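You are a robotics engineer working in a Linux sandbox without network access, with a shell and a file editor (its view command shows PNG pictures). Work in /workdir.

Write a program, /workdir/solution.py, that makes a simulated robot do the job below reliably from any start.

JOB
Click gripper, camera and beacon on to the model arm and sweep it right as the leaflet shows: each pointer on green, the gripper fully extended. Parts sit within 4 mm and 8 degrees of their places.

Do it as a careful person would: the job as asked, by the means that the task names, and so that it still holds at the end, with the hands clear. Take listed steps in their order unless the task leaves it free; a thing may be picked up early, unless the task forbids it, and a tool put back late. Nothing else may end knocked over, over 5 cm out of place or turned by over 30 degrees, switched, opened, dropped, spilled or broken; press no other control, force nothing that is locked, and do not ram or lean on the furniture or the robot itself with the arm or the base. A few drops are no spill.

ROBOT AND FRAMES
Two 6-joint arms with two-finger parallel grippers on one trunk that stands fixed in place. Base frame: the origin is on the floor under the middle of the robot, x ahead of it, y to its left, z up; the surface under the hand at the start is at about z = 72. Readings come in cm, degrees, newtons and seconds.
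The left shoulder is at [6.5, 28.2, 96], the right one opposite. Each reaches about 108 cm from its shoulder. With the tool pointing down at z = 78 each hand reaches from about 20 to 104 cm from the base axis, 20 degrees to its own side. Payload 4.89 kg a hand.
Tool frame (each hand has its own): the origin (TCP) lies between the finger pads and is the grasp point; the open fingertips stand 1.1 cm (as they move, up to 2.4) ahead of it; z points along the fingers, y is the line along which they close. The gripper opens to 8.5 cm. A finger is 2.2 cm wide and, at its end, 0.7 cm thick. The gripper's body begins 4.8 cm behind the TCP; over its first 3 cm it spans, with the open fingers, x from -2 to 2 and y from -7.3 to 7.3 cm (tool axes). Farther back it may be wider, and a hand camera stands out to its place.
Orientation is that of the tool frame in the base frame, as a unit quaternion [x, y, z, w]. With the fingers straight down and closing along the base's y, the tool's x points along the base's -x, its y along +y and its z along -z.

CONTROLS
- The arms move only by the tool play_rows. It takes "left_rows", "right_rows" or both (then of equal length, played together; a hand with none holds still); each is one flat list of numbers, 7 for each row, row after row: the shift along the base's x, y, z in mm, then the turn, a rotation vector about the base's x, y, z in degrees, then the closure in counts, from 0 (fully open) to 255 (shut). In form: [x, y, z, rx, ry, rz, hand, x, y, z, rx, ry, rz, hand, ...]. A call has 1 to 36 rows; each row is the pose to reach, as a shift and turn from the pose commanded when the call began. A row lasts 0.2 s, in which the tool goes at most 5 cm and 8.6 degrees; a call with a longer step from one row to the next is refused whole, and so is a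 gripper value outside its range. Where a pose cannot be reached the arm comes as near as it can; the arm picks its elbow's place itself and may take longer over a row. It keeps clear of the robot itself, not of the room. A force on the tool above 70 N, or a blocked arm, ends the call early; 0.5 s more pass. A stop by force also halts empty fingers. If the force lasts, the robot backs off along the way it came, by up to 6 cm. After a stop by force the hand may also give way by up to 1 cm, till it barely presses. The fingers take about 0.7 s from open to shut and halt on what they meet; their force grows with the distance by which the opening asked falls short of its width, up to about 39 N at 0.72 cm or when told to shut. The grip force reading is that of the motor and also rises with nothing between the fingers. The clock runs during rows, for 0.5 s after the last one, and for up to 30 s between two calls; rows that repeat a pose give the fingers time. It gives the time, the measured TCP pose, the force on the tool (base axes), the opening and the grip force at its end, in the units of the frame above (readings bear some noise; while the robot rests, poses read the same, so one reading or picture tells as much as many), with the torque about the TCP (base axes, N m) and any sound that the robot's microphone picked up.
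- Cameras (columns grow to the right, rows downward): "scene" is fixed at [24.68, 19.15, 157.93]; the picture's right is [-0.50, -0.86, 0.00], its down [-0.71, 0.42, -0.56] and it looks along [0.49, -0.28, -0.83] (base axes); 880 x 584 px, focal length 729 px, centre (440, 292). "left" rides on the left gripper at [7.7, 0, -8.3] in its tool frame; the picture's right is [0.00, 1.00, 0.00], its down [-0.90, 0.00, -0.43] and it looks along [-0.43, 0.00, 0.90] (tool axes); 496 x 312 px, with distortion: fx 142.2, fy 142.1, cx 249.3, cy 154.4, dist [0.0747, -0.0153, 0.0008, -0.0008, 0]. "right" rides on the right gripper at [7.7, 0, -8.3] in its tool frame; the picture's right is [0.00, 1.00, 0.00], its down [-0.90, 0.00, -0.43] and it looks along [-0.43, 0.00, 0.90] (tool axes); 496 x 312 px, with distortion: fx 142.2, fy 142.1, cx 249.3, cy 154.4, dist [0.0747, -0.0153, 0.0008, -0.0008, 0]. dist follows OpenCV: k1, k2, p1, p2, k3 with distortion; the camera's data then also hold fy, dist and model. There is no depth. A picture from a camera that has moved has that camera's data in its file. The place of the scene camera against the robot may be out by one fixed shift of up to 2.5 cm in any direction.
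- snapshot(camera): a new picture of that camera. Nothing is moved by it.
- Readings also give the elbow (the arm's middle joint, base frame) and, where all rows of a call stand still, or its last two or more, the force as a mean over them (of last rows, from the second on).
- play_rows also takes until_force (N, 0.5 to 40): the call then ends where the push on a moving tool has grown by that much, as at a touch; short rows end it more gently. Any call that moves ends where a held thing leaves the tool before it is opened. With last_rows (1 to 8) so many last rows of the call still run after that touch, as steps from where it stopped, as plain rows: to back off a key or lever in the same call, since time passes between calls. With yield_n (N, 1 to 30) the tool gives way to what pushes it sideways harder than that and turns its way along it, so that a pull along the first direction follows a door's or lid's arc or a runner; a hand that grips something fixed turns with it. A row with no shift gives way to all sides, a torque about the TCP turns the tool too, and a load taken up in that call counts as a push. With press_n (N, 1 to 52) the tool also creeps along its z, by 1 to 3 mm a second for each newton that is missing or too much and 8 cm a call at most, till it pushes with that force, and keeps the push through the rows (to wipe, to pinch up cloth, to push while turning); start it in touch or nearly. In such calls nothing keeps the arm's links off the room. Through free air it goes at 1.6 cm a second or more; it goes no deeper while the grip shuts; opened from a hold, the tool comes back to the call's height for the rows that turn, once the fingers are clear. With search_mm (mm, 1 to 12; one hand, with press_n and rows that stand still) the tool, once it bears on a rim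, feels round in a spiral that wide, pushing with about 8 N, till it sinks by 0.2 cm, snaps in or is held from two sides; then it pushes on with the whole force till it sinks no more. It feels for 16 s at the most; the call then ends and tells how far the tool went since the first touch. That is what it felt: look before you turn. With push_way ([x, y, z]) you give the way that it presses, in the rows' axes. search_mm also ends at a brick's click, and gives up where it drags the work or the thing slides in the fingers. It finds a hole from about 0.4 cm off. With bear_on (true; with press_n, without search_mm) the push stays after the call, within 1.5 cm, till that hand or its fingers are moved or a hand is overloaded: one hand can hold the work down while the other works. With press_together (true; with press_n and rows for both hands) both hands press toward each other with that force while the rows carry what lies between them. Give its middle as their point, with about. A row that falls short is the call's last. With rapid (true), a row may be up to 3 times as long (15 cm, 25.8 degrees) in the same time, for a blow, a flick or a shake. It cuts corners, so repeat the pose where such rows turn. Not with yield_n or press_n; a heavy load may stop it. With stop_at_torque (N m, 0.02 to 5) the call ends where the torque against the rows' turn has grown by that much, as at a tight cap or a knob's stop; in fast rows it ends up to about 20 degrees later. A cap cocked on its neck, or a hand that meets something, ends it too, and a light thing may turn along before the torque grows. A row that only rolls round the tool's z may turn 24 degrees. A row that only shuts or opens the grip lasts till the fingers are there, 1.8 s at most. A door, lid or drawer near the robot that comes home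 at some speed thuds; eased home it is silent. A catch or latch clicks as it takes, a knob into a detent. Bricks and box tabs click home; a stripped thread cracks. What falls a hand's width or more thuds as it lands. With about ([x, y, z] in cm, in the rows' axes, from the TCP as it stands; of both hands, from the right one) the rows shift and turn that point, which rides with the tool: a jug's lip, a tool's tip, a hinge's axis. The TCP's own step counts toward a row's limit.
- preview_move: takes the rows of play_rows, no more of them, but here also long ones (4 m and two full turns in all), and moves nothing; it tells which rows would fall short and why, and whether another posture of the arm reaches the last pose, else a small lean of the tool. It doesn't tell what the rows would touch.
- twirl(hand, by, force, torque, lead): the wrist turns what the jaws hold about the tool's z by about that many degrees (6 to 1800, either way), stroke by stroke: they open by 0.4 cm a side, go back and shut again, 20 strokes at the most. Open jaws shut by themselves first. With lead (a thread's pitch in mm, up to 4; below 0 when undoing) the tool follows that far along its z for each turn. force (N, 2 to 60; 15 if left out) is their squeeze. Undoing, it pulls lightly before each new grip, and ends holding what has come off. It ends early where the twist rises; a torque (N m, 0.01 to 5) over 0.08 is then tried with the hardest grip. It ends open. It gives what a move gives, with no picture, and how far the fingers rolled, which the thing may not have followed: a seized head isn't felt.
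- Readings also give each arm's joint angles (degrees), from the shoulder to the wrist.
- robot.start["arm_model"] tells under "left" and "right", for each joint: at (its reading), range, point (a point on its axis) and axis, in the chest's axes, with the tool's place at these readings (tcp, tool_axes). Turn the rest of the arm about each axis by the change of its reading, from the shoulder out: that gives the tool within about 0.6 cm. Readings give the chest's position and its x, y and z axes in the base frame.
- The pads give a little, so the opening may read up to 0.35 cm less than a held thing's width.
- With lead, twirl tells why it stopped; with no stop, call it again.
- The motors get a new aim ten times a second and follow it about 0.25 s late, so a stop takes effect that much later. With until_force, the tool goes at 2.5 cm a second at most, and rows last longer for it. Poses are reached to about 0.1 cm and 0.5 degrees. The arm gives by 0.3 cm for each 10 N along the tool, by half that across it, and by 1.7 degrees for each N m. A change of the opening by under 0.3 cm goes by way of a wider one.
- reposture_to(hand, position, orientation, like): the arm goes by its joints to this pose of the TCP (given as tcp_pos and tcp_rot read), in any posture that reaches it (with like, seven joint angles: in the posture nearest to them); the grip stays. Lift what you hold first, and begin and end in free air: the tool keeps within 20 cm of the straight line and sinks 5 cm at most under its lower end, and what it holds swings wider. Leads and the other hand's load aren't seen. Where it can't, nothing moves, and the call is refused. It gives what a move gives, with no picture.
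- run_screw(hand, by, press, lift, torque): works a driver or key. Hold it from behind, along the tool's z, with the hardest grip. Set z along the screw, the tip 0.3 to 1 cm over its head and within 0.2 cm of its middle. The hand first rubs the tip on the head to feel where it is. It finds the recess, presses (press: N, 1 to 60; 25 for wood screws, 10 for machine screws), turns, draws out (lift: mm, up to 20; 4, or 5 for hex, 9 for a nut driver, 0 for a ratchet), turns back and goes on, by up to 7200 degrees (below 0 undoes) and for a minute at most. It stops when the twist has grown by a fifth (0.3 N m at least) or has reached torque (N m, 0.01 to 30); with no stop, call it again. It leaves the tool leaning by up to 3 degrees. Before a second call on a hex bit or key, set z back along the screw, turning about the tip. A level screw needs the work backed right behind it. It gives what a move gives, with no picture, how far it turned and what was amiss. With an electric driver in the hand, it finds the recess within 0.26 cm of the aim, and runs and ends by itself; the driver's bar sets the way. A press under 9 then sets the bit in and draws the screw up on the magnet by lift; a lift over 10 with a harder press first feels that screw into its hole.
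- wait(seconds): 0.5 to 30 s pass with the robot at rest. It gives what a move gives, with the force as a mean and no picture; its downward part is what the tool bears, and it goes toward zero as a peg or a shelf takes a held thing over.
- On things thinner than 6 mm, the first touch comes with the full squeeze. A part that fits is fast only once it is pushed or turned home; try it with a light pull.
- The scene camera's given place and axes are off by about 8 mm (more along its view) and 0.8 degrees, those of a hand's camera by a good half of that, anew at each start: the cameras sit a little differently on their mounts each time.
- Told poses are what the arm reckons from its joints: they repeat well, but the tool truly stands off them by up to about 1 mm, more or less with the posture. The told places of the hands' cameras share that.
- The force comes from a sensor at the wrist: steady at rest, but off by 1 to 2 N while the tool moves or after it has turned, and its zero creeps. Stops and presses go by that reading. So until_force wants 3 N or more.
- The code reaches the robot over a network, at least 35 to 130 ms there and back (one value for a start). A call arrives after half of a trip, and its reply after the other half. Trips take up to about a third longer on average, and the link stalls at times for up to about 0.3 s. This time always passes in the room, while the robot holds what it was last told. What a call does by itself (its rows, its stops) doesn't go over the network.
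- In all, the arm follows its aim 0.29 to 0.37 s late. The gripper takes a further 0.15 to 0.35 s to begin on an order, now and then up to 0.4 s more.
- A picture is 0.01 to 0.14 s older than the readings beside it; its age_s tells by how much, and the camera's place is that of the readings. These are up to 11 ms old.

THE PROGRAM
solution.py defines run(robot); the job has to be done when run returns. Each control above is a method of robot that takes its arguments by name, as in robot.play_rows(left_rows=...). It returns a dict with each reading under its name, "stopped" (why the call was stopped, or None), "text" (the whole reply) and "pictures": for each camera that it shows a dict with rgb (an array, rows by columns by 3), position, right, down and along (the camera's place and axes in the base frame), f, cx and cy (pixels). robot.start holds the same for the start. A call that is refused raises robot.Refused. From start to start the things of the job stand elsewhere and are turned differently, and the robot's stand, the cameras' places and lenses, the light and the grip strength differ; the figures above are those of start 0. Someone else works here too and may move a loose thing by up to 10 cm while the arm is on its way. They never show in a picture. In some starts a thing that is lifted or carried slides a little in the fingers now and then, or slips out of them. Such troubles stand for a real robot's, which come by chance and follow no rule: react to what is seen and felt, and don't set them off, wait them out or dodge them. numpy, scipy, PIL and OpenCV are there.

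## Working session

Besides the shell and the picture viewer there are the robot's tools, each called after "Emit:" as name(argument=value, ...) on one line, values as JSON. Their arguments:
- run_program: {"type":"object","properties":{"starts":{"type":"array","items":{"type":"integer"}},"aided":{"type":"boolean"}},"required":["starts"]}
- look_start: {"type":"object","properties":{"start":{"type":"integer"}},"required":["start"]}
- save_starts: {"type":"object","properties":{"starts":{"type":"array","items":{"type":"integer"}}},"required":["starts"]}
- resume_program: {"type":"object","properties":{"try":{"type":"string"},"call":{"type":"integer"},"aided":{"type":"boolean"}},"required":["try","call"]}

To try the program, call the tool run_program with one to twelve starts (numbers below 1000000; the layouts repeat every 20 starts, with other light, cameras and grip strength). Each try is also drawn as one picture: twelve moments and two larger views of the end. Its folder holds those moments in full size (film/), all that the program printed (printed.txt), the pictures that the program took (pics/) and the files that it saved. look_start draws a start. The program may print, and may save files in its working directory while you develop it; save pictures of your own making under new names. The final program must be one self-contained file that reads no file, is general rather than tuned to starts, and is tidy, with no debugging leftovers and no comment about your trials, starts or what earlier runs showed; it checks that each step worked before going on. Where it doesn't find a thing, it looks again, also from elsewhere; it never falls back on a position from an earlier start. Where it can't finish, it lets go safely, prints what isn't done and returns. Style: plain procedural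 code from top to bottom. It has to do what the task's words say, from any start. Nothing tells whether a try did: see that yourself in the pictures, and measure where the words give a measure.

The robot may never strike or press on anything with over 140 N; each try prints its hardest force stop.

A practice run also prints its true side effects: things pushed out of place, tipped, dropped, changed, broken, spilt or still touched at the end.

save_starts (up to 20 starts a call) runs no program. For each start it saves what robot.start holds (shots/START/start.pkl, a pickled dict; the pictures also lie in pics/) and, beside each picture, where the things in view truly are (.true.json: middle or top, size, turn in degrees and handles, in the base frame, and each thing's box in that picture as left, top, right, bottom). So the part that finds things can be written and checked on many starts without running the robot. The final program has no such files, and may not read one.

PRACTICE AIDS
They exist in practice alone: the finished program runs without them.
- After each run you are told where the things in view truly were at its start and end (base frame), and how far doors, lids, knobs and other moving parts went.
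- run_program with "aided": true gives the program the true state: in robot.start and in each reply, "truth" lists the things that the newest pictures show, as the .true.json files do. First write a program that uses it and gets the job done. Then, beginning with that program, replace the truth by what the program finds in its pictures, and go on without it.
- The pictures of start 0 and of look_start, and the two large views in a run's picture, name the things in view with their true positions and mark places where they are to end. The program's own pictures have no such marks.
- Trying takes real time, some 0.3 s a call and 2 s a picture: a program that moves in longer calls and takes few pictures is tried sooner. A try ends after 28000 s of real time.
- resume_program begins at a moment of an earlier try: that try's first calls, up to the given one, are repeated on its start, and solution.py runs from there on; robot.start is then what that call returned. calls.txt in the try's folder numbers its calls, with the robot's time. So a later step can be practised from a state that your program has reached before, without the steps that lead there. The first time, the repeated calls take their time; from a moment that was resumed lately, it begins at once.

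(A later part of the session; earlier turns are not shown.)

```bash
cd /workdir/w; cat ed.py build.py hooks.py; cat load.py devrun.py; ls ../ ; ls ../runs | tail -30
```

```text
def ed(n,*pairs):
    import glob
    p=glob.glob(f'/workdir/w/src/{n}_*.py')[0]; s=open(p).read()
    for a,b in zip(pairs[::2],pairs[1::2]):
        assert s.count(a)==1,(s.count(a),a)
        s=s.replace(a,b)
    open(p,'w').write(s)
import glob,sys
s=''.join(open(f).read() for f in sorted(glob.glob('/workdir/w/src/*.py')))
mode=sys.argv[1] if len(sys.argv)>1 else 'dev'
RES=''
if len(sys.argv)>2:
    RES=f'''    devrun.resume(globals(), {sys.argv[2]}, {sys.argv[3]})
'''
if mode!='final':
    s+=f'''

_run = run
def run(robot):
    import sys, traceback
    sys.path.insert(0, '/workdir/w')
    import devrun, hooks
    rec = devrun.Rec(robot); hooks.install(globals(), rec, {mode=='dev'}, {int(mode[4:] or 1) if mode.startswith('drop') else 0})
{RES}    try: _run(rec)
    except Exception: traceback.print_exc(file=sys.stdout)
'''
open('/workdir/solution.py','w').write(s); print(len(s.splitlines()))
import time,traceback,sys,numpy as np
from types import SimpleNamespace
NAMES={'gripper':'model gripper','camera':'model camera','beacon':'beacon'}
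def install(g,rec,verbose=True,drop=False):
    np.set_printoptions(precision=2,suppress=True,linewidth=200)
    G=SimpleNamespace(**g); last=SimpleNamespace(match=0,t0=time.process_time())
    def wrap(name,after=None,before=None):
        f=g[name]
        def w(*a,**k):
            pre=before(*a,**k) if before else None
            r=f(*a,**k)
            if after: after(r,pre,*a,**k)
            return r
        g[name]=w
    def P(*a): print(f'[{rec.n}]',*a,flush=True)
    def tj():
        T=rec.truth
        try: return np.array([T['turret']['now'],T['upper arm']['now']+90,T['forearm']['now'],T['wrist']['now'],T['slide']['now']])
        except KeyError: return None
    def merr(cell):
        j=tj()
        if j is None: return f'{cell.base[:3,3]} {cell.joints}'
        return f"db{cell.base[:3,3]-(rec.truth['turret']['pivot'][:2]+[72])} yaw{np.degrees(np.arctan2(cell.base[1,0],cell.base[0,0])):.1f} j{j} dj{cell.joints-j}"
    def perr(name,pose):
        t=rec.truth.get(NAMES[name])
        if not t: return str(pose[:3,3])
        h={'gripper':2.2,'camera':1.9,'beacon':1.9}[name]
        return f"d{G.carry(pose,G.Z*h)-t['centre']} dyaw{(np.degrees(np.arctan2(pose[1,0],pose[0,0]))-t['yaw']+90)%180-90:.0f} tilt{np.degrees(np.arccos(min(1,pose[2,2]))):.0f}/{t['tilt']}"
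    wrap('fit',lambda r,*a:setattr(last,'match',round(float(r[1]),2)))
    wrap('fit_mount',lambda r,p,cell,hand,v:P('mount',hand.side,r,last.match,hand.mount_error[:3,3],merr(cell)))
    wrap('survey',lambda r,p,cell:P('survey',cell.leaflet[0].centre))
    wrap('locate',lambda r,p,cell,n:P('locate',n,round(cell.matches[n],2),perr(n,cell.loose[n])))
    wrap('look_at_part',lambda r,p,cell,n,gs:r or P('  not at',gs[:3,3]))
    wrap('still_there',lambda r,p,cell,n:(verbose or not r or last.match<.5) and P('  there',r,last.match,perr(n,cell.loose[n])))
    wrap('pick_up',lambda r,p,cell,n,pl:P('pick',n,r,pl.hand.side,'w',pl.width,pl.hand.opening,'tilt%.0f'%np.degrees(np.arccos(-pl.grasp[2,2]))))
    def hold(r,p,cell,hand,v):
        d=G.difference(p,hand.hold)
        if verbose or np.linalg.norm(d[0])>.12 or abs(d[1][1])>2: P('  hold',d[0],d[1][1].round(1),perr(hand.held,hand.tool@hand.hold))
    wrap('fit_hold',hold,lambda cell,hand,v:hand.hold)
    wrap('fit_model',lambda r,p,cell,views,*a:(not r or (verbose and len(views)==1)) and P('  model',r,len(views),last.match,merr(cell) if cell.base is not None else ''))
    wrap('look_at_model',lambda r,p,cell,*a,**k:verbose and P('look',last.match,merr(cell)))
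    log=[]
    def fol(r,p,cell,hand,tools,**k):
        d=G.difference(tools[-1],hand.tool); log.append((d[0],hand.force,hand.opening,d[1]))
    wrap('follow',fol)
    def push(r,p,cell,hand,home,way):
        P('push',r,hand.side,G.difference(home,hand.tool)[0],'Fz',[round(float((l[1]-p)@way),1) for l in log],'F',log[-1][1]-p if log else '')
    wrap('push_home',push,lambda cell,hand,*a:(log.clear(),hand.force)[1])
    wrap('shift_part',lambda r,p,cell,n:P('shift',n,r,cell.hand.side,cell.loose[n][:3,3]))
    wrap('look_at_seat',lambda r,p,cell,n:P('  on seat?',n,r,last.match))
    wrap('set_down',lambda r,p,cell,hand,pose:r and P('set_down',pose[:3,3]))
    last.tf=-1
    def trav(r,p,cell,hand,goal,*a):
        if not r and last.tf!=rec.n and not a: last.tf=rec.n; P('  travel failed',hand.side,goal[:3,3],hand.tool[:3,3])
    wrap('travel',trav)
    def seat(r,p,cell,n,v):
        if verbose or n not in cell.seated or last.match<.5: P('seat',n,n in cell.seated,last.match,perr(n,G.seat_of(cell,n)))
    wrap('check_seat',seat)
    def stroke(r,p,cell,j,pl):
        P('stroke',j,pl.hand.side,round(pl.end,1),'op',[l[2] for l in log[3:-2]][::2],'dF',[int(np.linalg.norm(l[1]-log[2][1])) for l in log[3:]] if len(log)>3 else log)
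    wrap('stroke',stroke,lambda *a:log.clear())
    wrap('set_joint',lambda r,p,cell,j,*a:verbose or P('  ',j,merr(cell)))
    def keep(cell,*a):
        import pickle,os
        d=dict(vars(cell)); d['robot']=None; d['overview']=[]; d['reply']=None
        pickle.dump(d,open(os.path.join(getattr(rec,'dir','.') if 'dir' in vars(rec) else '.',f'cell_{rec.n}.pkl'),'wb'))
    for n in ('click_on','set_joint','inspect'): wrap(n,None,keep)
    wrap('clear_hands',lambda r,p,cell:P('end',merr(cell),cell.seated,'cpu',round(time.process_time()-last.t0)))
    def rest(r,p,cell,n,spot,views):
        import pickle
        if 'dir' not in vars(rec):
            d=dict(vars(cell)); d['robot']=None; d['overview']=[]; d['reply']=None
            with open('rest.pkl','ab') as f: pickle.dump((rec.n,SimpleNamespace(**d),n,spot,views,rec.truth.get(NAMES[n]),r),f)
    wrap('fit_resting',rest)
    if drop:
        f0=g['follow']; done=set(); rng=np.random.default_rng(int(abs(rec.start['left_tcp_pos'][0])*100)+drop)
        mode={n:rng.choice(['way','way','end','seat']) for n in NAMES}
        def follow(cell,hand,tools,**k):
            tools=list(tools); n=hand.held
            if n and n not in done and (len(tools)>15 if mode[n]!='seat' else np.linalg.norm((tools[-1]@hand.hold)[:3,3]-G.seat_of(cell,n)[:3,3])<2):
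                done.add(n); cut=len(tools) if mode[n]=='seat' else int(len(tools)*(rng.uniform(.15,.8) if mode[n]=='way' else rng.uniform(.8,1)))
                f0(cell,hand,tools[:cut]); G.set_opening(hand,hand.opening+1); f0(cell,hand,[hand.aim]*4)
                if mode[n]=='seat': f0(cell,hand,G.straight(hand.aim,G.frame(G.Z*3.5)@hand.aim))
                hand.closure=255; f0(cell,hand,[hand.aim]*4); P('TEST DROP',n,mode[n],hand.tool[:3,3],hand.opening)
                return False
            return f0(cell,hand,tools,**k)
        g['follow']=follow
import os,glob,pickle,sys
def load(upto='99'):
    g={}
    for f in sorted(glob.glob('/workdir/w/'+os.environ.get('SRC','src')+'/*.py')):
        if f.split('/')[-1][:2]<=upto: exec(compile(open(f).read(),f,'exec'),g)
    return g
"""dev wrapper: records replies, logs estimates against truth"""
import pickle,time,traceback,sys,os,numpy as np
sys.path.insert(0,'/workdir/w')
def rundir(run):
    import glob
    return glob.glob('/workdir/runs/%03d_start%s'%(run if isinstance(run,tuple) else (run,'*')))[0]
class Rec:
    def __init__(s,robot):
        s._r=robot; s.start=robot.start; s.Refused=robot.Refused; s.f=open('log.pkl','wb'); pickle.dump(('start',{},robot.start),s.f); s.truth={}; s.n=0; s.note(robot.start)
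    def note(s,r):
        s.truth.update({t['name']:t for t in r.get('truth') or []})
    def __getattr__(s,name):
        def call(**kw):
            r=getattr(s._r,name)(**kw); s.n+=1; pickle.dump((name,kw,r),s.f); s.f.flush(); s.note(r)
            if r.get('stopped') or r.get('heard'): print('   [%d]'%s.n,str(r.get('stopped'))[:70],r.get('heard'))
            return r
        return call
class End(BaseException): pass
class Replay:
    class Refused(Exception): pass
    def __init__(s,run,stop=10**9):
        import glob
        s.dir=rundir(run)
        s.f=open(s.dir+'/log.pkl','rb'); s.start=pickle.load(s.f)[2]; s.truth={}; s.n=0; s.stop=stop; s.note(s.start)
    note=Rec.note
    def __getattr__(s,name):
        def call(**kw):
            try: n,k,r=pickle.load(s.f)
            except EOFError: raise End('log ends')
            s.n+=1
            if n!=name or s.n>s.stop: raise End(f'diverged at {s.n}: {n} vs {name}')
            s.note(r)
            if r.get('stopped') or r.get('heard'): print('   [%d]'%s.n,str(r.get('stopped'))[:70],r.get('heard'))
            return r
        return call
def entries(run):
    import glob
    f=open(rundir(run)+'/log.pkl','rb')
    while True:
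        try: yield pickle.load(f)
        except EOFError: return

def resume(g,run,call):
    from types import SimpleNamespace
    d=pickle.load(open(rundir(run)+f'/cell_{call}.pkl','rb')); b0=g['begin']
    def begin(robot):
        cell=SimpleNamespace(**d); cell.robot=robot; g['take_readings'](cell,robot.play_rows(left_rows=[0]*6+[cell.hands['left'].closure])); return cell
    g['begin']=begin; g['take_stock']=lambda cell:None; g['part_order']=lambda cell:list(g['PARTS'])
pics
runs
shots
solution.py
start0
w
005_start9
006_start1
007_start1
008_start1
009_start1
010_start9
011_start0
012_start17
012_start19
012_start4
012_start6
013_start1
014_start1
015_start1
016_start0
016_start17
016_start19
016_start4
017_start0
017_start17
017_start19
017_start4
018_start11
018_start12
018_start15
018_start17
018_start19
018_start2
018_start3
018_start7
```

```bash
cd /workdir/w; cat dry.py replay.py show.py part.py rest.py ov.py
```

```text
"""kinematic dry run of the whole program with perfect perception"""
from rp import *
import pickle,time,sys,traceback
from plan_test import setup,g,G
from scipy.spatial.transform import Rotation as R
cases=[]
def install(cell,log):
    def follow(cell,hand,tools,**k):
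        tools=list(tools); log['rows']+=len(tools)+1; log['calls']+=1+len(tools)//26
        hand.aim=hand.tool=tools[-1]; op=8.53-0.0336*hand.closure
        hand.opening=max(op,log.get('w',0)) if hand.closure>250 else op
        cell.reply={'heard':'snap','stopped':None}
        if not np.isfinite(G.posture(hand.arm,np.array(tools))).all(): log['o']+=' UNREACH '
        return True
    g['follow']=follow
    def snap(cell,hand): log['calls']+=1; return SimpleNamespace(told=hand.tool@hand.mount)
    g['snapshot']=snap
    g['fit_model']=lambda *a:True
    def mount(cell,hand,v): hand.calibrated=True; return True
    g['fit_mount']=mount
    g['fit_part']=lambda cell,name,pose,*a:(pose,.8)
    g['fit_hold']=lambda *a:None
    g['find_spots']=lambda cell,name,v:[cell.loose[name][:3,3]]
    g['fit_resting']=lambda cell,name,s,v:(cell.loose[name],.8)
    g['find_model']=lambda *a:True
    g['find_leaflet']=lambda *a:None
    g['take_stock']=lambda cell:(G.park(cell,cell.hands['right']),G.survey(cell))
    def spots(cell,name):
        pts=np.array([(x,y,72.) for x in range(50,70,3) for y in range(-20,21,4)])
        gaps=G.least_gap(pts[:,None]+G.Z*1.1,3,G.standing_model(cell)+G.loose_solids(cell,name)+cell.leaflet)
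        sc=np.minimum(gaps,3.5)-np.linalg.norm(pts[:,:2]-(62,0),axis=1)/8; out=[]
        for _ in range(5):
            out.append(pts[sc.argmax()]); sc[np.linalg.norm(pts-out[-1],axis=1)<7]=-99
        return out
    g['free_spots']=spots
    def pick(cell,n,pl):
        log['w']=pl.width; r=G.pick_up(cell,n,pl); log['o']+=f"{n[0]}{pl.hand.side[0]}{np.degrees(np.arccos(-pl.grasp[2,2])):.0f}{'' if r else '!'} "; return r
    g['pick_up']=pick
    def stroke(cell,j,pl):
        log['w']=pl.width; G.stroke(cell,j,pl); log['o']+=f"{j[:2]}{pl.hand.side[0]}>{pl.end:.0f} "
    g['stroke']=stroke
    def shift(cell,n):
        log['w']=2; r=G.shift_part(cell,n); log['o']+='SHIFT ' if r else 'noshift '; return r
    g['shift_part']=shift
    def route(cell,hand,goal,m):
        t=time.process_time(); r=G.route(cell,hand,goal,m); t=time.process_time()-t; log['rt']+=t
        if t>1 or (r is None and m<1):
            log['o']+=f"[{'FAIL' if r is None else 'slow'} {t:.1f} m{m}] "
            cases.append((log['s'],G.obstacles(cell)+hand.neighbour,G.load_balls(hand),hand.arm,hand.aim,goal))
        return r
    g['route']=route
if __name__=='__main__':
  mode=sys.argv[1]
  for s in map(int,sys.argv[2:]):
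    cell=setup(s%20); log=dict(rows=0,calls=0,o='',rt=0,s=s); install(cell,log); t=time.process_time(); rng=np.random.default_rng(s); cell.random=np.random.default_rng(s)
    if mode=='one':
        names=list(G.PARTS); k=rng.choice([0,0,1,1,2]); cell.seated=names[:k]
        for n in cell.seated: del cell.loose[n]
    if mode!='plain':
        for n in G.PARTS if mode=='drop' else [names[k]]:
            while True:
                c=cell.loose[n][:3,3] if rng.random()<.4 else G.seat_of(cell,n)[:3,3]
                spot=np.r_[c[:2]+rng.normal(0,4,2),72]; ps=G.resting_poses(n,spot,rng.choice([0,90,90,90,90,180] if n!='beacon' else [0,90,90]))
                p=ps[rng.integers(len(ps))]
                if abs(p[2,2])<.5 and min(abs(p[2,0]),abs(p[2,1]))>.3: continue
                if G.least_gap(G.carry(p,G.corners_of(n)),0,G.standing_model(cell)+G.loose_solids(cell,n)+cell.leaflet)>.05: break
            cell.loose[n]=p; log['o']+=f"{n[0]}@{(p[:2,3]-cell.base[:2,3]).round()}/{np.degrees(np.arccos(p[2,2])):.0f} "
    try:
        if mode=='one': g['take_stock'](cell); g['click_on'](cell,names[k])
        else: g['work'](cell); g['clear_hands'](cell)
    except G.Stuck as e: log['o']+='STUCK '+str(e)
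    print(s,log['o'],len(G.undone(cell)),'rows',log['rows'],'calls',log['calls'],'cpu %.0f route %.0f'%(time.process_time()-t,log['rt']),flush=True)
    pickle.dump(cases,open(f'cases_{mode}_{sys.argv[2]}.pkl','wb'))
from rp import *
import hooks,sys
a=tuple(map(int,sys.argv[1].split(','))); a=a if len(a)>1 else a[0]
g=load('99'); rp=Replay(a,int(sys.argv[2]) if len(sys.argv)>2 else 10**9); hooks.install(g,rp,False)
try: g['run'](rp)
except End as e: print(e)
import sys,numpy as np
from devrun import entries
from load import load
from types import SimpleNamespace
from scipy.spatial.transform import Rotation as R
np.set_printoptions(precision=2,suppress=True,linewidth=220)
a=sys.argv; run=tuple(map(int,a[1].split(','))); run=run if len(run)>1 else run[0]
lo,hi=int(a[2]),int(a[3])
for i,(n,k,r) in enumerate(entries(run)):
    if lo<=i<=hi:
        side='left' if 'left_rows' in k or k.get('camera')=='left' else 'right'
        if 't' not in r: print(i,n); continue
        T={t['name']:t for t in r.get('truth') or []}
        j=[T[x]['now'] if x in T else None for x in ('turret','upper arm','forearm','wrist','slide')] if T else ''
        rows=np.reshape(k.get(side+'_rows',[]),(-1,7))
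        print(i,n[:5],side[0],len(rows),rows[-1,6] if len(rows) else '',k.get('until_force',''),'t%.0f'%r['t'],np.array(r[side+'_tcp_pos']),R.from_quat(r[side+'_tcp_rot']).as_matrix()[:,2],'F',np.array(r[side+'_ft_force']),'M',np.array(r[side+'_moment']),r[side+'_opening'],r[side+'_finger_force'],(r.get('stopped') or '')[:40],r.get('heard') or '',j)
import sys,numpy as np
from devrun import entries
run=tuple(map(int,sys.argv[1].split(','))); name={'g':'model gripper','c':'model camera','b':'beacon'}[sys.argv[2]]; last=None
for i,(n,k,r) in enumerate(entries(run)):
    t={t['name']:t for t in r.get('truth') or []}.get(name)
    if t and int(sys.argv[3])<=i<=int(sys.argv[4]):
        s=(t['centre'],t['yaw'],t['tilt'])
        if s!=last: print(i,n,*s)
        last=s
from rp import *
import sys
ims=[]
for a in sys.argv[1:]:
    run=tuple(map(int,a.split(',')))
    g=load('99'); G=SimpleNamespace(**g); f0=g['fit_resting']; rp=Replay(run[:2],run[3])
    keep=[]; watch(g,keep)
    def fr(cell,name,spot,views):
        keep.clear(); r=f0(cell,name,spot,views)
        if rp.n>=run[2]:
            k=max(keep,key=lambda k:k.match); print(rp.n,name,spot,r is not None,np.sort([k.match for k in keep])[-8:],rp.truth.get('model '+name))
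            for v,S in zip(views,k.solids):
                c=G.pixels_of(v,G.carry(G.from_base(v),spot+G.Z)); ims.append(overlay(G,v,S,k.n,k=5,box=64,centre=c))
        return r
    g['fit_resting']=fr
    try: g['run'](rp)
    except End as e: print(e)
while len(ims)%3: ims.append(ims[0]*0)
cv2.imwrite('o.png',np.vstack([np.hstack(ims[i:i+3]) for i in range(0,len(ims),3)])[...,::-1])
from rp import *
import sys,pickle
g=load('99'); G=SimpleNamespace(**g)
import glob,os
def views_at(run,calls,cellcall):
    d=SimpleNamespace(**pickle.load(open(rundir(run)+f'/cell_{cellcall}.pkl','rb'))); out=[]; T={}
    for i,(n,k,r) in enumerate(entries(run)):
        T.update({t['name']:t for t in r.get('truth') or []})
        if 't' in r: G.take_readings(d,r)
        if i in calls and n=='snapshot':
            out.append(G.make_view(d.hands[k['camera']],r['pictures'][k['camera']])); TT=dict(T)
        if i>max(calls): break
    j=np.array([TT['turret']['now'],TT['upper arm']['now']+90,TT['forearm']['now'],TT['wrist']['now'],TT['slide']['now']])
    return d,out,j
if __name__=='__main__':
    cell,vs,j=views_at(15,range(108,147),123); vs=[v for v in vs if v.opening>8]
    cell.joints=j; ims=[]
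    for v in vs[:9]:
        S=G.known_solids(cell,v); c=G.pixels_of(v,G.carry(G.from_base(v)@G.link_frames(cell.base,j)[5],G.Z*3.5))
        ims.append(overlay(G,v,S+G.own_hand(v),len(S),k=5,box=84,centre=c))
    while len(ims)%3: ims.append(ims[0]*0)
    cv2.imwrite('o.png',np.vstack([np.hstack(ims[i:i+3]) for i in range(0,len(ims),3)])[...,::-1])
```

```bash
cd /workdir/w; export OMP_NUM_THREADS=1 OPENBLAS_NUM_THREADS=1; cat ../runs/018_start17/printed.txt | cut -c1-220; python part.py 18,17 c 0 400; python show.py 18,17 78 125
```

```text
[13] survey [100.96  18.48  85.31]
[29] mount left True 0.77 [0.24 0.46 0.14] db[-0.05 -0.06  0.02] yaw-0.0 j[-45.   0.  -0.  90.  -0.] dj[-0.04 -0.16  0.23  0.16  0.05]
[36] locate gripper 0.8 d[-0.04 -0.05  0.05] dyaw0 tilt0/0
[43] pick gripper True left w 2.96 2.99 tilt25
   [53] None snap
[53] push (True, 0.0) left [-0.    0.02 -0.08] Fz [0.2, -0.0, -0.1, 1.7] F [0.3 0.8 1.7]
[68] locate camera 0.78 d[-0.04 -0.07  0.  ] dyaw-2 tilt1/0
[75] pick camera True left w 2.17 2.21 tilt12
   [76] stopped in row 26 (left hand): the held thing left the tool; the comma thud
[76]   travel failed left [87.16  0.93 91.54] [ 71.79   4.42 118.92]
[82] locate camera 0.68 d[ 0.01 -0.06  0.08] dyaw-0 tilt89/90
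[88]   there True 0.49 d[-0.05 -0.09  0.07] dyaw-0 tilt89/90
[90] pick camera False left w 2.17 0.0 tilt35
[115] locate camera 0.77 d[-0.11 -0.09  0.02] dyaw1 tilt90/90
[134] mount right True 0.72 [-0.49  0.36  0.21] db[-0.04  0.09  0.02] yaw-0.2 j[-45.   0.  -0.  90.  -0.] dj[ 0.05 -0.18 -0.04  0.52  0.04]
[143] shift camera True right [82.8  -2.44 73.02]
[150] locate camera 0.65 d[-0.02  0.02 -0.02] dyaw40 tilt92/90
[150] shift camera False right [84.27 -2.56 73.04]
[160] stroke turret right -14.0 op [2.24, 2.24] dF [2, 2, 2, 0, 0]
Traceback (most recent call last):
  File "solution.py", line 1540, in run
    try: _run(rec)
         ~~~~^^^^^
  File "solution.py", line 1528, in run
    stage(cell)
    ~~~~~^^^^^^
  File "solution.py", line 1510, in work
    click_on(cell, name)
    ~~~~~~~~^^^^^^^^^^^^
  File "/workdir/w/hooks.py", line 11, in w
    r=f(*a,**k)
  File "solution.py", line 1400, in click_on
    fetch_from_under(cell, name)
    ~~~~~~~~~~~~~~~~^^^^^^^^^^^^
  File "solution.py", line 1306, in fetch_from_under
    set_joint(cell, joint, ASIDE)
    ~~~~~~~~~^^^^^^^^^^^^^^^^^^^^
  File "/workdir/w/hooks.py", line 11, in w
    r=f(*a,**k)
  File "/workdir/w/hooks.py", line 12, in w
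    if after: after(r,pre,*a,**k)
              ~~~~~^^^^^^^^^^^^^^
TypeError: install.<locals>.<lambda>() takes 4 positional arguments but 5 were given
0 start [74.6, 3.7, 73.9] 99.0 0
74 play_rows [74.6, 3.7, 73.9] 96.0 0
75 play_rows [74.6, 3.7, 77.5] 96.0 0
76 play_rows [73.6, 3.6, 73.0] -169.0 90
89 play_rows [73.6, 3.6, 73.1] -169.0 90
90 play_rows [79.0, -0.1, 73.0] -83.0 90
96 play_rows [84.8, -2.1, 73.0] -83.0 90
141 play_rows [86.0, -3.4, 73.0] -116.0 90
78 snapshot
79 play_ l 22 0.0  t187 [70.7   6.82 80.3 ] [ 0.22 -0.38 -0.9 ] F [2.6 0.4 1.1] M [ 0.05  0.32 -0.07] 8.47 0.1   [-45.0, -90.0, -0.0, 90.0, -0.0]
80 snapshot
81 play_ l 15 0.0  t191 [73.52  6.73 80.32] [-0.22 -0.39 -0.9 ] F [3.4 1.3 1.5] M [-0.01  0.34 -0.04] 8.47 0.0   [-45.0, -90.0, -0.0, 90.0, -0.0]
82 snapshot
83 play_ l 4 141.0  t200 [73.52  6.73 80.32] [-0.22 -0.39 -0.9 ] F [4.2 0.5 1.5] M [ 0.11  0.44 -0.1 ] 3.84 0.1   [-45.0, -90.0, -0.0, 90.0, -0.0]
84 play_ l 26 141.0  t206 [75.49  7.01 81.65] [-0.05 -0.61 -0.79] F [ 1.6 -0.9  1.9] M [ 0.28  0.14 -0.1 ] 3.84 0.1   [-45.0, -90.0, -0.0, 90.0, -0.0]
85 play_ l 25 141.0  t212 [72.8  8.6 77.9] [ 0.13 -0.81 -0.58] F [-1.9 -2.5  1. ] M [ 0.3  -0.08  0.18] 3.84 0.1   [-45.0, -90.0, -0.0, 90.0, -0.0]
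86 snapshot
87 play_ l 12 141.0 6 t215 [73.51  4.54 74.97] [ 0.13 -0.8  -0.58] F [ 0.1  0.1 -0.3] M [-0.07  0.03  0.  ] 3.84 0.1   [-45.0, -90.0, -0.0, 90.0, -0.0]
88 snapshot
89 play_ l 4 253.0  t217 [73.51  4.55 74.96] [ 0.13 -0.8  -0.58] F [-0.2  0.6  0.3] M [-0.03  0.    0.02] 2.21 32.2   [-45.0, -90.0, -0.0, 90.0, -0.0]
90 play_ l 9 253.0  t219 [73.44  4.57 78.43] [ 0.13 -0.8  -0.58] F [ 0.1  0.  -0.9] M [-0.11 -0.01 -0.01] 0.0 26.0   [-45.0, -90.0, -0.0, 90.0, -0.0]
91 play_ l 7 0.0  t221 [73.88  6.31 79.17] [ 0.   -0.61 -0.79] F [ 0.1  0.6 -0.1] M [-0.09  0.01 -0.01] 8.53 0.1   [-45.0, -90.0, -0.0, 90.0, -0.0]
92 snapshot
93 play_ l 26 0.0  t227 [71.5   2.11 80.14] [ 0.38 -0.05 -0.92] F [ 2.7  2.5 -0.4] M [-0.3   0.25 -0.09] 8.53 0.1   [-45.0, -90.0, -0.0, 90.0, -0.0]
94 play_ l 4 0.0  t229 [71.13  1.69 80.25] [ 0.44 -0.   -0.9 ] F [ 2.6  3.  -1.4] M [-0.35  0.14 -0.11] 8.53 0.0   [-45.0, -90.0, -0.0, 90.0, -0.0]
95 snapshot
96 play_ l 21 0.0  t234 [73.98  4.47 80.31] [-0.   -0.45 -0.89] F [5.4 3.5 0.5] M [-0.35  0.58 -0.17] 8.53 0.0   [-45.0, -90.0, -0.0, 90.0, -0.0]
97 snapshot
98 play_ l 9 0.0  t237 [77.04  2.44 80.28] [ 0.22 -0.39 -0.89] F [ 4.4  3.1 -0.1] M [-0.32  0.46 -0.2 ] 8.53 0.0   [-45.0, -90.0, -0.0, 90.0, -0.0]
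99 snapshot
100 play_ l 26 0.0  t243 [ 72.89   1.58 100.18] [ 0.47 -0.22 -0.85] F [ 1.3  1.3 -1.6] M [-0.22 -0.02 -0.11] 8.53 0.1   [-45.0, -90.0, -0.0, 90.0, -0.0]
101 play_ l 26 0.0  t249 [73.12  1.07 83.9 ] [ 0.63 -0.13 -0.77] F [-0.2  0.6  0.5] M [-0.1   0.   -0.07] 8.53 0.0   [-45.0, -90.0, -0.0, 90.0, -0.0]
102 play_ l 5 0.0  t251 [73.88  1.27 79.06] [ 0.63 -0.13 -0.77] F [0.5 0.7 0.1] M [-0.13  0.02 -0.11] 8.53 0.1   [-45.0, -90.0, -0.0, 90.0, -0.0]
103 snapshot
104 play_ l 26 0.0  t257 [86.22  9.75 95.91] [-0.08 -0.46 -0.88] F [-1.   0.5 -2.3] M [-0.28 -0.1   0.03] 8.53 0.0   [-45.0, -90.0, -0.0, 90.0, -0.0]
105 play_ l 18 0.0  t261 [81.48  5.63 82.72] [-0.2  -0.61 -0.77] F [-1.3  1.2 -1.6] M [-0.28 -0.09  0.13] 8.53 0.0   [-45.0, -90.0, -0.0, 90.0, -0.0]
106 snapshot
107 play_ l 26 0.0  t268 [80.46  3.42 91.44] [ 0.43 -0.73 -0.54] F [-0.6  0.6  0. ] M [-0.07 -0.05  0.02] 8.53 0.1   [-45.0, -90.0, -0.0, 90.0, -0.0]
108 play_ l 13 0.0  t271 [81.39  3.26 77.33] [ 0.42 -0.73 -0.54] F [-0.4  0.4  0.7] M [0.01 0.02 0.01] 8.53 0.0   [-45.0, -90.0, -0.0, 90.0, -0.0]
109 snapshot
110 play_ l 26 0.0  t277 [76.37  1.24 86.63] [ 0.71 -0.43 -0.55] F [0.6 0.9 1. ] M [-0.03  0.09 -0.1 ] 8.53 0.1   [-45.0, -90.0, -0.0, 90.0, -0.0]
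111 play_ l 7 0.0  t279 [76.2   1.37 80.27] [ 0.71 -0.43 -0.55] F [0.6 0.9 0.4] M [-0.06  0.03 -0.1 ] 8.53 0.1   [-45.0, -90.0, -0.0, 90.0, -0.0]
112 snapshot
113 play_ l 26 0.0  t285 [85.1   6.19 89.72] [ 0.24 -0.58 -0.78] F [-0.4  0.4 -0.4] M [-0.11 -0.08 -0.01] 8.53 0.1   [-45.0, -90.0, -0.0, 90.0, -0.0]
114 play_ l 6 0.0  t287 [86.3   7.93 89.23] [ 0.13 -0.63 -0.76] F [-1.1  0.9 -2.1] M [-0.32 -0.15  0.03] 8.53 0.0   [-45.0, -90.0, -0.0, 90.0, -0.0]
115 snapshot
116 play_ l 26 0.0  t299 [ 53.58  25.34 105.98] [ 0.04 -0.13 -0.99] F [ 2.   1.8 -1.5] M [-0.25  0.24 -0.02] 8.53 0.1   [-45.0, None, None, None, None]
117 play_ l 8 0.0  t301 [ 44.01  28.94 106.04] [ 0. -0. -1.] F [ 3.1  3.3 -0.9] M [-0.43  0.36  0.07] 8.53 0.1   [-45.0, None, None, None, None]
118 play_ r 19 0.0  t306 [73.84 -7.31 90.79] [ 0.44 -0.   -0.9 ] F [ 0.1 -0.6 -1. ] M [ 0.06 -0.01  0.08] 8.53 0.2   [-45.0, -90.0, -0.0, 90.0, -0.0]
119 snapshot
120 play_ r 26 0.0  t312 [ 80.51 -10.37  91.42] [-0.17  0.4  -0.9 ] F [ 1.3 -0.7 -0.2] M [0.15 0.16 0.14] 8.53 0.0   [-45.0, -90.0, -0.0, 90.0, -0.0]
121 play_ r 3 0.0  t313 [ 80.77 -10.63  91.43] [-0.19  0.43 -0.88] F [ 1.3 -0.1 -0.1] M [0.06 0.11 0.13] 8.53 0.0   [-45.0, -90.0, -0.0, 90.0, -0.0]
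122 snapshot
123 play_ r 26 0.0  t319 [ 79.77 -11.87  90.95] [-0.06  0.44 -0.9 ] F [ 0.5 -1.  -1.5] M [0.31 0.03 0.06] 8.53 0.0   [-45.0, -90.0, -0.0, 90.0, -0.0]
124 play_ r 13 0.0  t322 [ 79.01 -12.36  90.79] [ 0.    0.45 -0.89] F [-0.7 -0.9 -1.3] M [ 0.3  -0.12 -0.06] 8.53 0.1   [-45.0, -90.0, -0.0, 90.0, -0.0]
125 snapshot
```

```bash
cd /workdir/w; export OMP_NUM_THREADS=1 OPENBLAS_NUM_THREADS=1; for s in 7 2 3; do echo == $s; grep -v "there\|hold\|model True" ../runs/018_start$s/printed.txt | cut -c1-200 | tail -42; done; cat rt.py
```

```text
== 7
   [53] None snap
[53] push (True, 0.0) left [ 0.02  0.01 -0.03] Fz [1.8, 0.3, 3.1, 5.9] F [-0.8  1.7  5.9]
[68] locate camera 0.63 d[ 0.07 -0.   -0.01] dyaw-1 tilt0/0
[76] pick camera True left w 2.17 2.2 tilt4
   [85] None snap
[85] push (True, 0.0) left [-0.03  0.01 -0.03] Fz [0.0, 2.0, 5.2] F [-0.3  1.   5.2]
[107] locate beacon 0.61 d[0.11 0.02 0.09] dyaw63 tilt1/0
[114] pick beacon True left w 2.13 2.12 tilt4
[125] push (False, np.float64(0.9240161954866579)) left [-0.07 -0.    0.39] Fz [5.2, 5.8, 8.0, 1.1] F [-1.3  2.9  1.1]
[133] push (False, np.float64(0.9171659785282174)) left [-0.08  0.03  0.38] Fz [2.2, 5.7, 7.2, 0.3] F [-2.8  2.5  0.3]
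[141] push (False, np.float64(0.9770452099946993)) left [0.01 0.1  0.96] Fz [4.7, 5.2, 7.9, 9.6] F [-1.4  5.3  9.6]
[149] push (False, np.float64(0.9082402508192047)) left [-0.15 -0.04  0.38] Fz [2.6, 6.6, 8.0, 0.6] F [-1.9 -0.3  0.6]
[157] push (False, np.float64(1.1386508943290892)) left [-0.03 -0.09  1.14] Fz [5.6, 6.0, 7.9, 10.1] F [-1.9  1.4 10.1]
   [165] None snap
[165] push (True, 0.0) left [ 0.01 -0.02  0.16] Fz [0.3, 0.1, 0.8, 5.0] F [0.2 1.8 5. ]
[186] stroke turret left 0.0 op [2.29, 2.29] dF [0, 2, 2, 5, 2, 2]
[193]    turret db[ 0.07 -0.02  0.04] yaw0.1 j[-0.1  0.  -0.  89.5 -0. ] dj[ 0.04 -0.15  0.08  0.47  0.03]
[207] stroke elbow left 45.0 op [2.03, 2.09] dF [0, 6, 4, 5, 1, 1]
[216]    elbow db[ 0.08 -0.03 -0.02] yaw0.3 j[-0.   0.5 44.8 89.6 -0. ] dj[-0.16  0.01  0.25 -0.5  -0.03]
[228] stroke wrist left 45.0 op [2.41, 2.41] dF [3, 6, 6, 3, 2, 2]
[246] stroke wrist left 45.0 op [2.41] dF [2, 6, 0, 0]
[254]    wrist db[ 0.07 -0.04  0.04] yaw0.2 j[ 0.    0.3  43.2  48.9   0.13] dj[-0.06 -0.18  0.35 -0.63 -0.11]
[273] mount right True 0.77 [-0.45 -0.19  0.22] db[-0.04  0.05  0.01] yaw0.0 j[ 0.    0.3  43.2  48.9   0.13] dj[ 0.07 -0.15  0.11 -0.01 -0.02]
[288] stroke shoulder right 105.0 op [2.23, 2.29, 2.23, 2.29] dF [3, 11, 11, 10, 9, 8, 9, 1, 1]
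[298]    shoulder db[-0.02  0.05 -0.01] yaw-0.2 j[ -2.6  103.8   43.2   49.2    0.11] dj[ 0.16  0.03 -0.18 -0.1  -0.05]
[313] stroke slide right 3.0 op [2.41, 2.41, 2.41] dF [0, 4, 4, 4, 4, 0, 0]
[333] stroke slide right 3.0 op [2.41] dF [1, 3, 1, 0]
[352] stroke slide right 3.0 op [2.41] dF [0, 0, 0, 0]
[360]    slide db[-0.01  0.03 -0.05] yaw-0.1 j[ -0.   107.3   42.8   45.6    2.88] dj[ 0.16 -0.24  0.04 -0.27 -0.05]
[385]    turret db[-0.01  0.03 -0.02] yaw0.0 j[ -0.   107.3   42.8   45.6    2.88] dj[-0.16  0.13 -0.32 -0.08 -0.14]
[385]    elbow db[-0.01  0.03 -0.02] yaw0.0 j[ -0.   107.3   42.8   45.6    2.88] dj[-0.16  0.13 -0.32 -0.08 -0.14]
[385]    wrist db[-0.01  0.03 -0.02] yaw0.0 j[ -0.   107.3   42.8   45.6    2.88] dj[-0.16  0.13 -0.32 -0.08 -0.14]
[385]    shoulder db[-0.01  0.03 -0.02] yaw0.0 j[ -0.   107.3   42.8   45.6    2.88] dj[-0.16  0.13 -0.32 -0.08 -0.14]
[396] stroke slide right 3.0 op [2.41] dF [0, 2, 0, 0]
[416] stroke slide right 3.0 op [2.41] dF [0, 0, 0, 0]
[436] stroke slide right 3.0 op [2.41, 2.41] dF [0, 0, 2, 0, 0]
[453] stroke slide right 3.0 op [2.35] dF [0, 1, 0, 0]
[470] stroke slide right 3.0 op [2.41] dF [0, 1, 0, 0]
[490] stroke slide right 3.0 op [2.35, 2.35] dF [0, 0, 3, 0, 0]
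Stopped: the slide does not come to its mark
[501] end db[-0.02  0.05 -0.02] yaw-0.1 j[ -0.2  107.4   42.9   45.2    2.84] dj[ 0.25  0.1  -0.53  0.14 -0.13] ['gripper', 'camera', 'beacon'] cpu 50
Not done: the slide is not set
== 2
[13] survey [112.1   21.22  85.8 ]
[28] mount left True 0.76 [-0.07  0.35  0.8 ] db[0.02 0.01 0.02] yaw-0.0 j[-45.   0.  -0.  90.  -0.] dj[ 0.08  0.06 -0.11  0.56  0.04]
[35] locate gripper 0.79 d[0.04 0.01 0.07] dyaw-0 tilt0/0
[43] pick gripper True left w 2.96 2.99 tilt25
   [53] None snap
[53] push (True, 0.0) left [-0.04  0.05 -0.06] Fz [-0.4, -0.8, 1.7, 4.1] F [0.2 0.5 4.1]
[67] locate camera 0.67 d[0.05 0.04 0.03] dyaw0 tilt0/0
[75] pick camera True left w 2.17 2.19 tilt12
   [77] stopped in row 26 (left hand): the held thing left the tool; the comma thud, thud
[77]   travel failed left [92.11 11.13 91.58] [ 85.32  13.63 105.19]
[93] locate camera 0.73 d[-0.01  0.02  0.11] dyaw-0 tilt90/90
[101] pick camera True left w 2.17 2.19 tilt35
   [105] stopped in row 13 (left hand): the force on the tool changed by as muc None
[107] set_down [62.   -0.   71.98]
[113] locate camera 0.7 d[-0.   -0.03  0.04] dyaw-0 tilt1/0
[121] pick camera True left w 2.17 2.19 tilt12
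   [122] stopped in row 23 (left hand): the held thing left the tool; the comma thud
[122]   travel failed left [92.15 11.17 91.54] [ 60.8    1.17 104.02]
[128] locate camera 0.71 d[0.06 0.02 0.02] dyaw1 tilt0/0
[136] pick camera True left w 2.17 2.19 tilt12
   [147] None snap
[147] push (True, 0.0) left [-0.05  0.08  0.01] Fz [-0.6, -0.6, 1.2, 3.3, -0.6] F [ 1.1  1.  -0.6]
[160] locate beacon 0.67 d[0.07 0.05 0.08] dyaw-15 tilt0/0
[168] pick beacon True left w 2.13 2.12 tilt4
   [179] None snap
[179] push (True, 0.0) left [ 0.02 -0.02  0.02] Fz [0.2, 0.7, 0.1, -0.2, 0.1, 1.5] F [ 3.4 -2.8  1.5]
[198] stroke turret left 0.0 op [2.28, 2.28] dF [1, 2, 4, 2, 1, 1]
[204]    turret db[0.01 0.01 0.06] yaw-0.1 j[-0.7  0.  -0.  89.9 -0. ] dj[ 0.05 -0.24  0.29 -0.06  0.02]
[216] stroke elbow left 45.0 op [2.04, 2.07] dF [0, 4, 3, 2, 0, 0]
[224]    elbow db[0.01 0.01 0.05] yaw0.0 j[-0.5  0.3 43.8 89.9 -0. ] dj[ 0.13 -0.12  0.39 -0.18 -0.04]
[235] stroke wrist left 45.0 op [2.4, 2.4] dF [1, 6, 5, 6, 2, 3]
[254] stroke wrist left 45.0 op [2.4] dF [3, 6, 0, 0]
[261]    wrist db[0.01 0.01 0.05] yaw0.1 j[ 0.    0.1  43.1  49.1   0.22] dj[ 0.1  -0.    0.38 -0.23 -0.04]
[278] mount right True 0.71 [ 0.13 -0.08 -0.12] db[ 0.07 -0.07 -0.  ] yaw0.2 j[ 0.    0.1  43.1  49.1   0.22] dj[-0.14  0.13 -0.13 -0.14 -0.01]
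[293] stroke shoulder right 105.0 op [2.24, 2.28, 2.24, 2.31] dF [1, 10, 10, 10, 10, 11, 13, 6, 6]
[301]    shoulder db[ 0.04 -0.12  0.01] yaw0.1 j[ -4.5 104.3  43.1  49.3   0.2] dj[ 0.26 -0.09  0.07 -0.04 -0.07]
[315] stroke slide right 3.0 op [2.4, 2.4, 2.4] dF [0, 4, 4, 3, 3, 0, 1]
[323]    slide db[ 0.05 -0.12  0.  ] yaw0.2 j[ -4.1  107.4   43.5   49.1    2.92] dj[ 0.02 -0.35  0.17 -0.17 -0.06]
[349] end db[ 0.03 -0.11 -0.01] yaw0.1 j[ -4.1  107.4   43.5   49.1    2.92] dj[ 0.13 -0.21  0.15 -0.32 -0.1 ] ['gripper', 'camera', 'beacon'] cpu 46
Done.
== 3
[13] survey [100.34  13.67  85.64]
[27] mount left True 0.65 [-0.34  0.26  0.34] db[-0.03 -0.02  0.05] yaw0.1 j[-45.   0.  -0.  90.  -0.] dj[-0.01 -0.25  0.46  0.16  0.09]
[44] mount right True 0.77 [ 0.12 -0.5   0.2 ] db[0.05 0.1  0.05] yaw-0.1 j[-45.   0.  -0.  90.  -0.] dj[ 0.17  0.12  0.03 -0.18  0.  ]
[52]   not at [104.8  -60.    71.99]
[58]   on seat? gripper False 0.09
[71] survey [100.95  12.94  85.65]
[77] locate gripper 0.75 d[0.02 0.12 0.05] dyaw1 tilt0/0
[85] pick gripper True right w 2.15 2.21 tilt8
   [94] None snap
[94] push (True, 0.0) right [-0.03 -0.    0.02] Fz [0.6, 5.3, -0.4, 5.3] F [-3.2 -0.6  5.3]
[109] locate camera 0.68 d[0.03 0.1  0.05] dyaw-0 tilt0/0
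[117] pick camera True right w 2.17 2.21 tilt12
   [125] None snap
[125] push (True, 0.0) right [-0.06  0.05  0.05] Fz [1.4, 0.1] F [-3.8 -0.3  0.1]
[139] locate beacon 0.55 d[ 0.   -0.    0.14] dyaw-47 tilt2/0
[147] pick beacon True left w 2.13 2.16 tilt4
   [156] None snap
[156] push (True, 0.0) left [-0.06  0.06  0.21] Fz [0.5, -0.4, 0.0, 5.4] F [-3.   2.5  5.4]
[178] stroke turret left 0.0 op [2.29, 2.29] dF [0, 1, 3, 1, 1, 1]
[185]    turret db[-0.05 -0.03  0.04] yaw0.2 j[-0.1  0.  -0.  89.  -0. ] dj[-0.04 -0.02  0.06  0.57  0.07]
[197] stroke elbow left 45.0 op [2.03, 2.08] dF [1, 4, 3, 3, 1, 2]
[205]    elbow db[ 0.01 -0.02  0.02] yaw0.4 j[-0.2  0.5 45.2 89.1 -0. ] dj[-0.07  0.01  0.66 -0.75 -0.05]
[218] stroke wrist left 45.0 op [2.39, 2.39, 2.39] dF [1, 6, 8, 6, 5, 0, 0]
[226]    wrist db[-0.02  0.02  0.  ] yaw0.2 j[ 0.    0.3  43.2  49.    0.07] dj[ 0.11  0.01  0.58 -0.07  0.03]
[243] stroke shoulder right 105.0 op [2.24, 2.29, 2.24, 2.29] dF [0, 8, 7, 8, 6, 5, 7, 3, 3]
[251]    shoulder db[0.06 0.1  0.01] yaw-0.0 j[ -2.1  104.8   43.2   49.2    0.06] dj[-0.02  0.04 -0.05 -0.22 -0.04]
[263] stroke slide right 3.0 op [2.37, 2.37] dF [0, 4, 4, 7, 1, 1]
[269]    slide db[0.04 0.13 0.03] yaw-0.0 j[  0.  105.7  43.5  47.7   3. ] dj[-0.04  0.22 -0.19 -0.18 -0.08]
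[295] end db[0.03 0.16 0.06] yaw0.0 j[  0.  105.7  43.5  47.7   3. ] dj[-0.04  0.34 -0.24 -0.28 -0.08] ['gripper', 'camera', 'beacon'] cpu 34
Done.
from rp import *
import time,sys
g=load('99'); G=SimpleNamespace(**g); globals().update({k:v for k,v in g.items() if not k.startswith('__')})
def route(rng,arm,solids,balls,a,goal,V):
    ends=np.array([a,goal]); tight=clearance(arm,ends,balls,solids); cnt=[0]
    def is_clear(first, second):
        cnt[0]+=1
        tools = swept(arm, first, second)
        away = norm(tools[:, None, :3, 3] - ends[:, :3, 3], axis=-1)
        needed = np.minimum((np.minimum(0.6 * tight, tight - 0.25) + 0.15 * away).min(1), 2.2)
        return (clearance(arm, tools, balls, solids) > needed).all()
    if is_clear(*ends): return 1,1
    detours = [[[end]] for end in ends]
    for turn in range(500):
        mine,theirs=detours[turn%2],detours[1-turn%2]
        if V&1: stem=max((mine[k] for k in rng.integers(len(mine),size=2)),key=lambda s:norm(s[-1]-s[0]))
        else: stem = mine[rng.integers(len(mine))]
        back, up, ahead, aside = rng.normal(0, rng.uniform(1, 10), 4)
        step = np.array([ahead, aside, 0]) * min(turn / 30, 1) + Z * abs(up)
        tip = frame(step) @ stem[-1] @ frame(-Z * max(back, 0))
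        if V&2 and len(stem)>1 and np.isfinite(strain(arm, tip)):
            q=posture(arm,tip); tip=skeleton(arm,q+rng.uniform(-1,1,6).clip(0)*(posture(arm,ends[1-turn%2])-q)*[0,0,0,1,1,1])[0]
        if V&4 and len(stem)>1:
            tip=tip@frame(turn=rng.uniform(-1,1,3).clip(0)*0+ (inv(tip)[:3,:3]@difference(tip,ends[1-turn%2])[1])*max(rng.uniform(-.6,.6),0))
        if np.isfinite(strain(arm, tip)) and is_clear(stem[-1], tip):
            mine.append(stem + [tip])
            if V&8: others=[max(theirs,key=lambda s:s[-1][2,3]),theirs[rng.integers(len(theirs))]]
            else: others=sorted(theirs, key=lambda stops: norm(stops[-1] - tip) - stops[-1][2, 3])[:2]
            for other in others:
                if is_clear(tip, other[-1]):
                    stops = (stem + [tip] + other[::-1])
                    return sum(len(swept(arm,*l)) for l in zip(stops,stops[1:])),cnt[0]
    return None,cnt[0]
cases=pickle.load(open('hard.pkl','rb'))
for V in map(int,sys.argv[1:]):
    o=[]
    for n,solids,balls,arm,a,b in [cases[k] for k in (0,1,2,3,5,6,7,9,10,12,13)]:
        r=[route(np.random.default_rng(s),arm,solids,balls,a,b,V) for s in range(3)]
        o.append('/'.join(f"{c}" if l else 'X' for l,c in r)+'(%d)'%np.mean([l or 0 for l,c in r]))
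    print(V,*o,flush=True)
```

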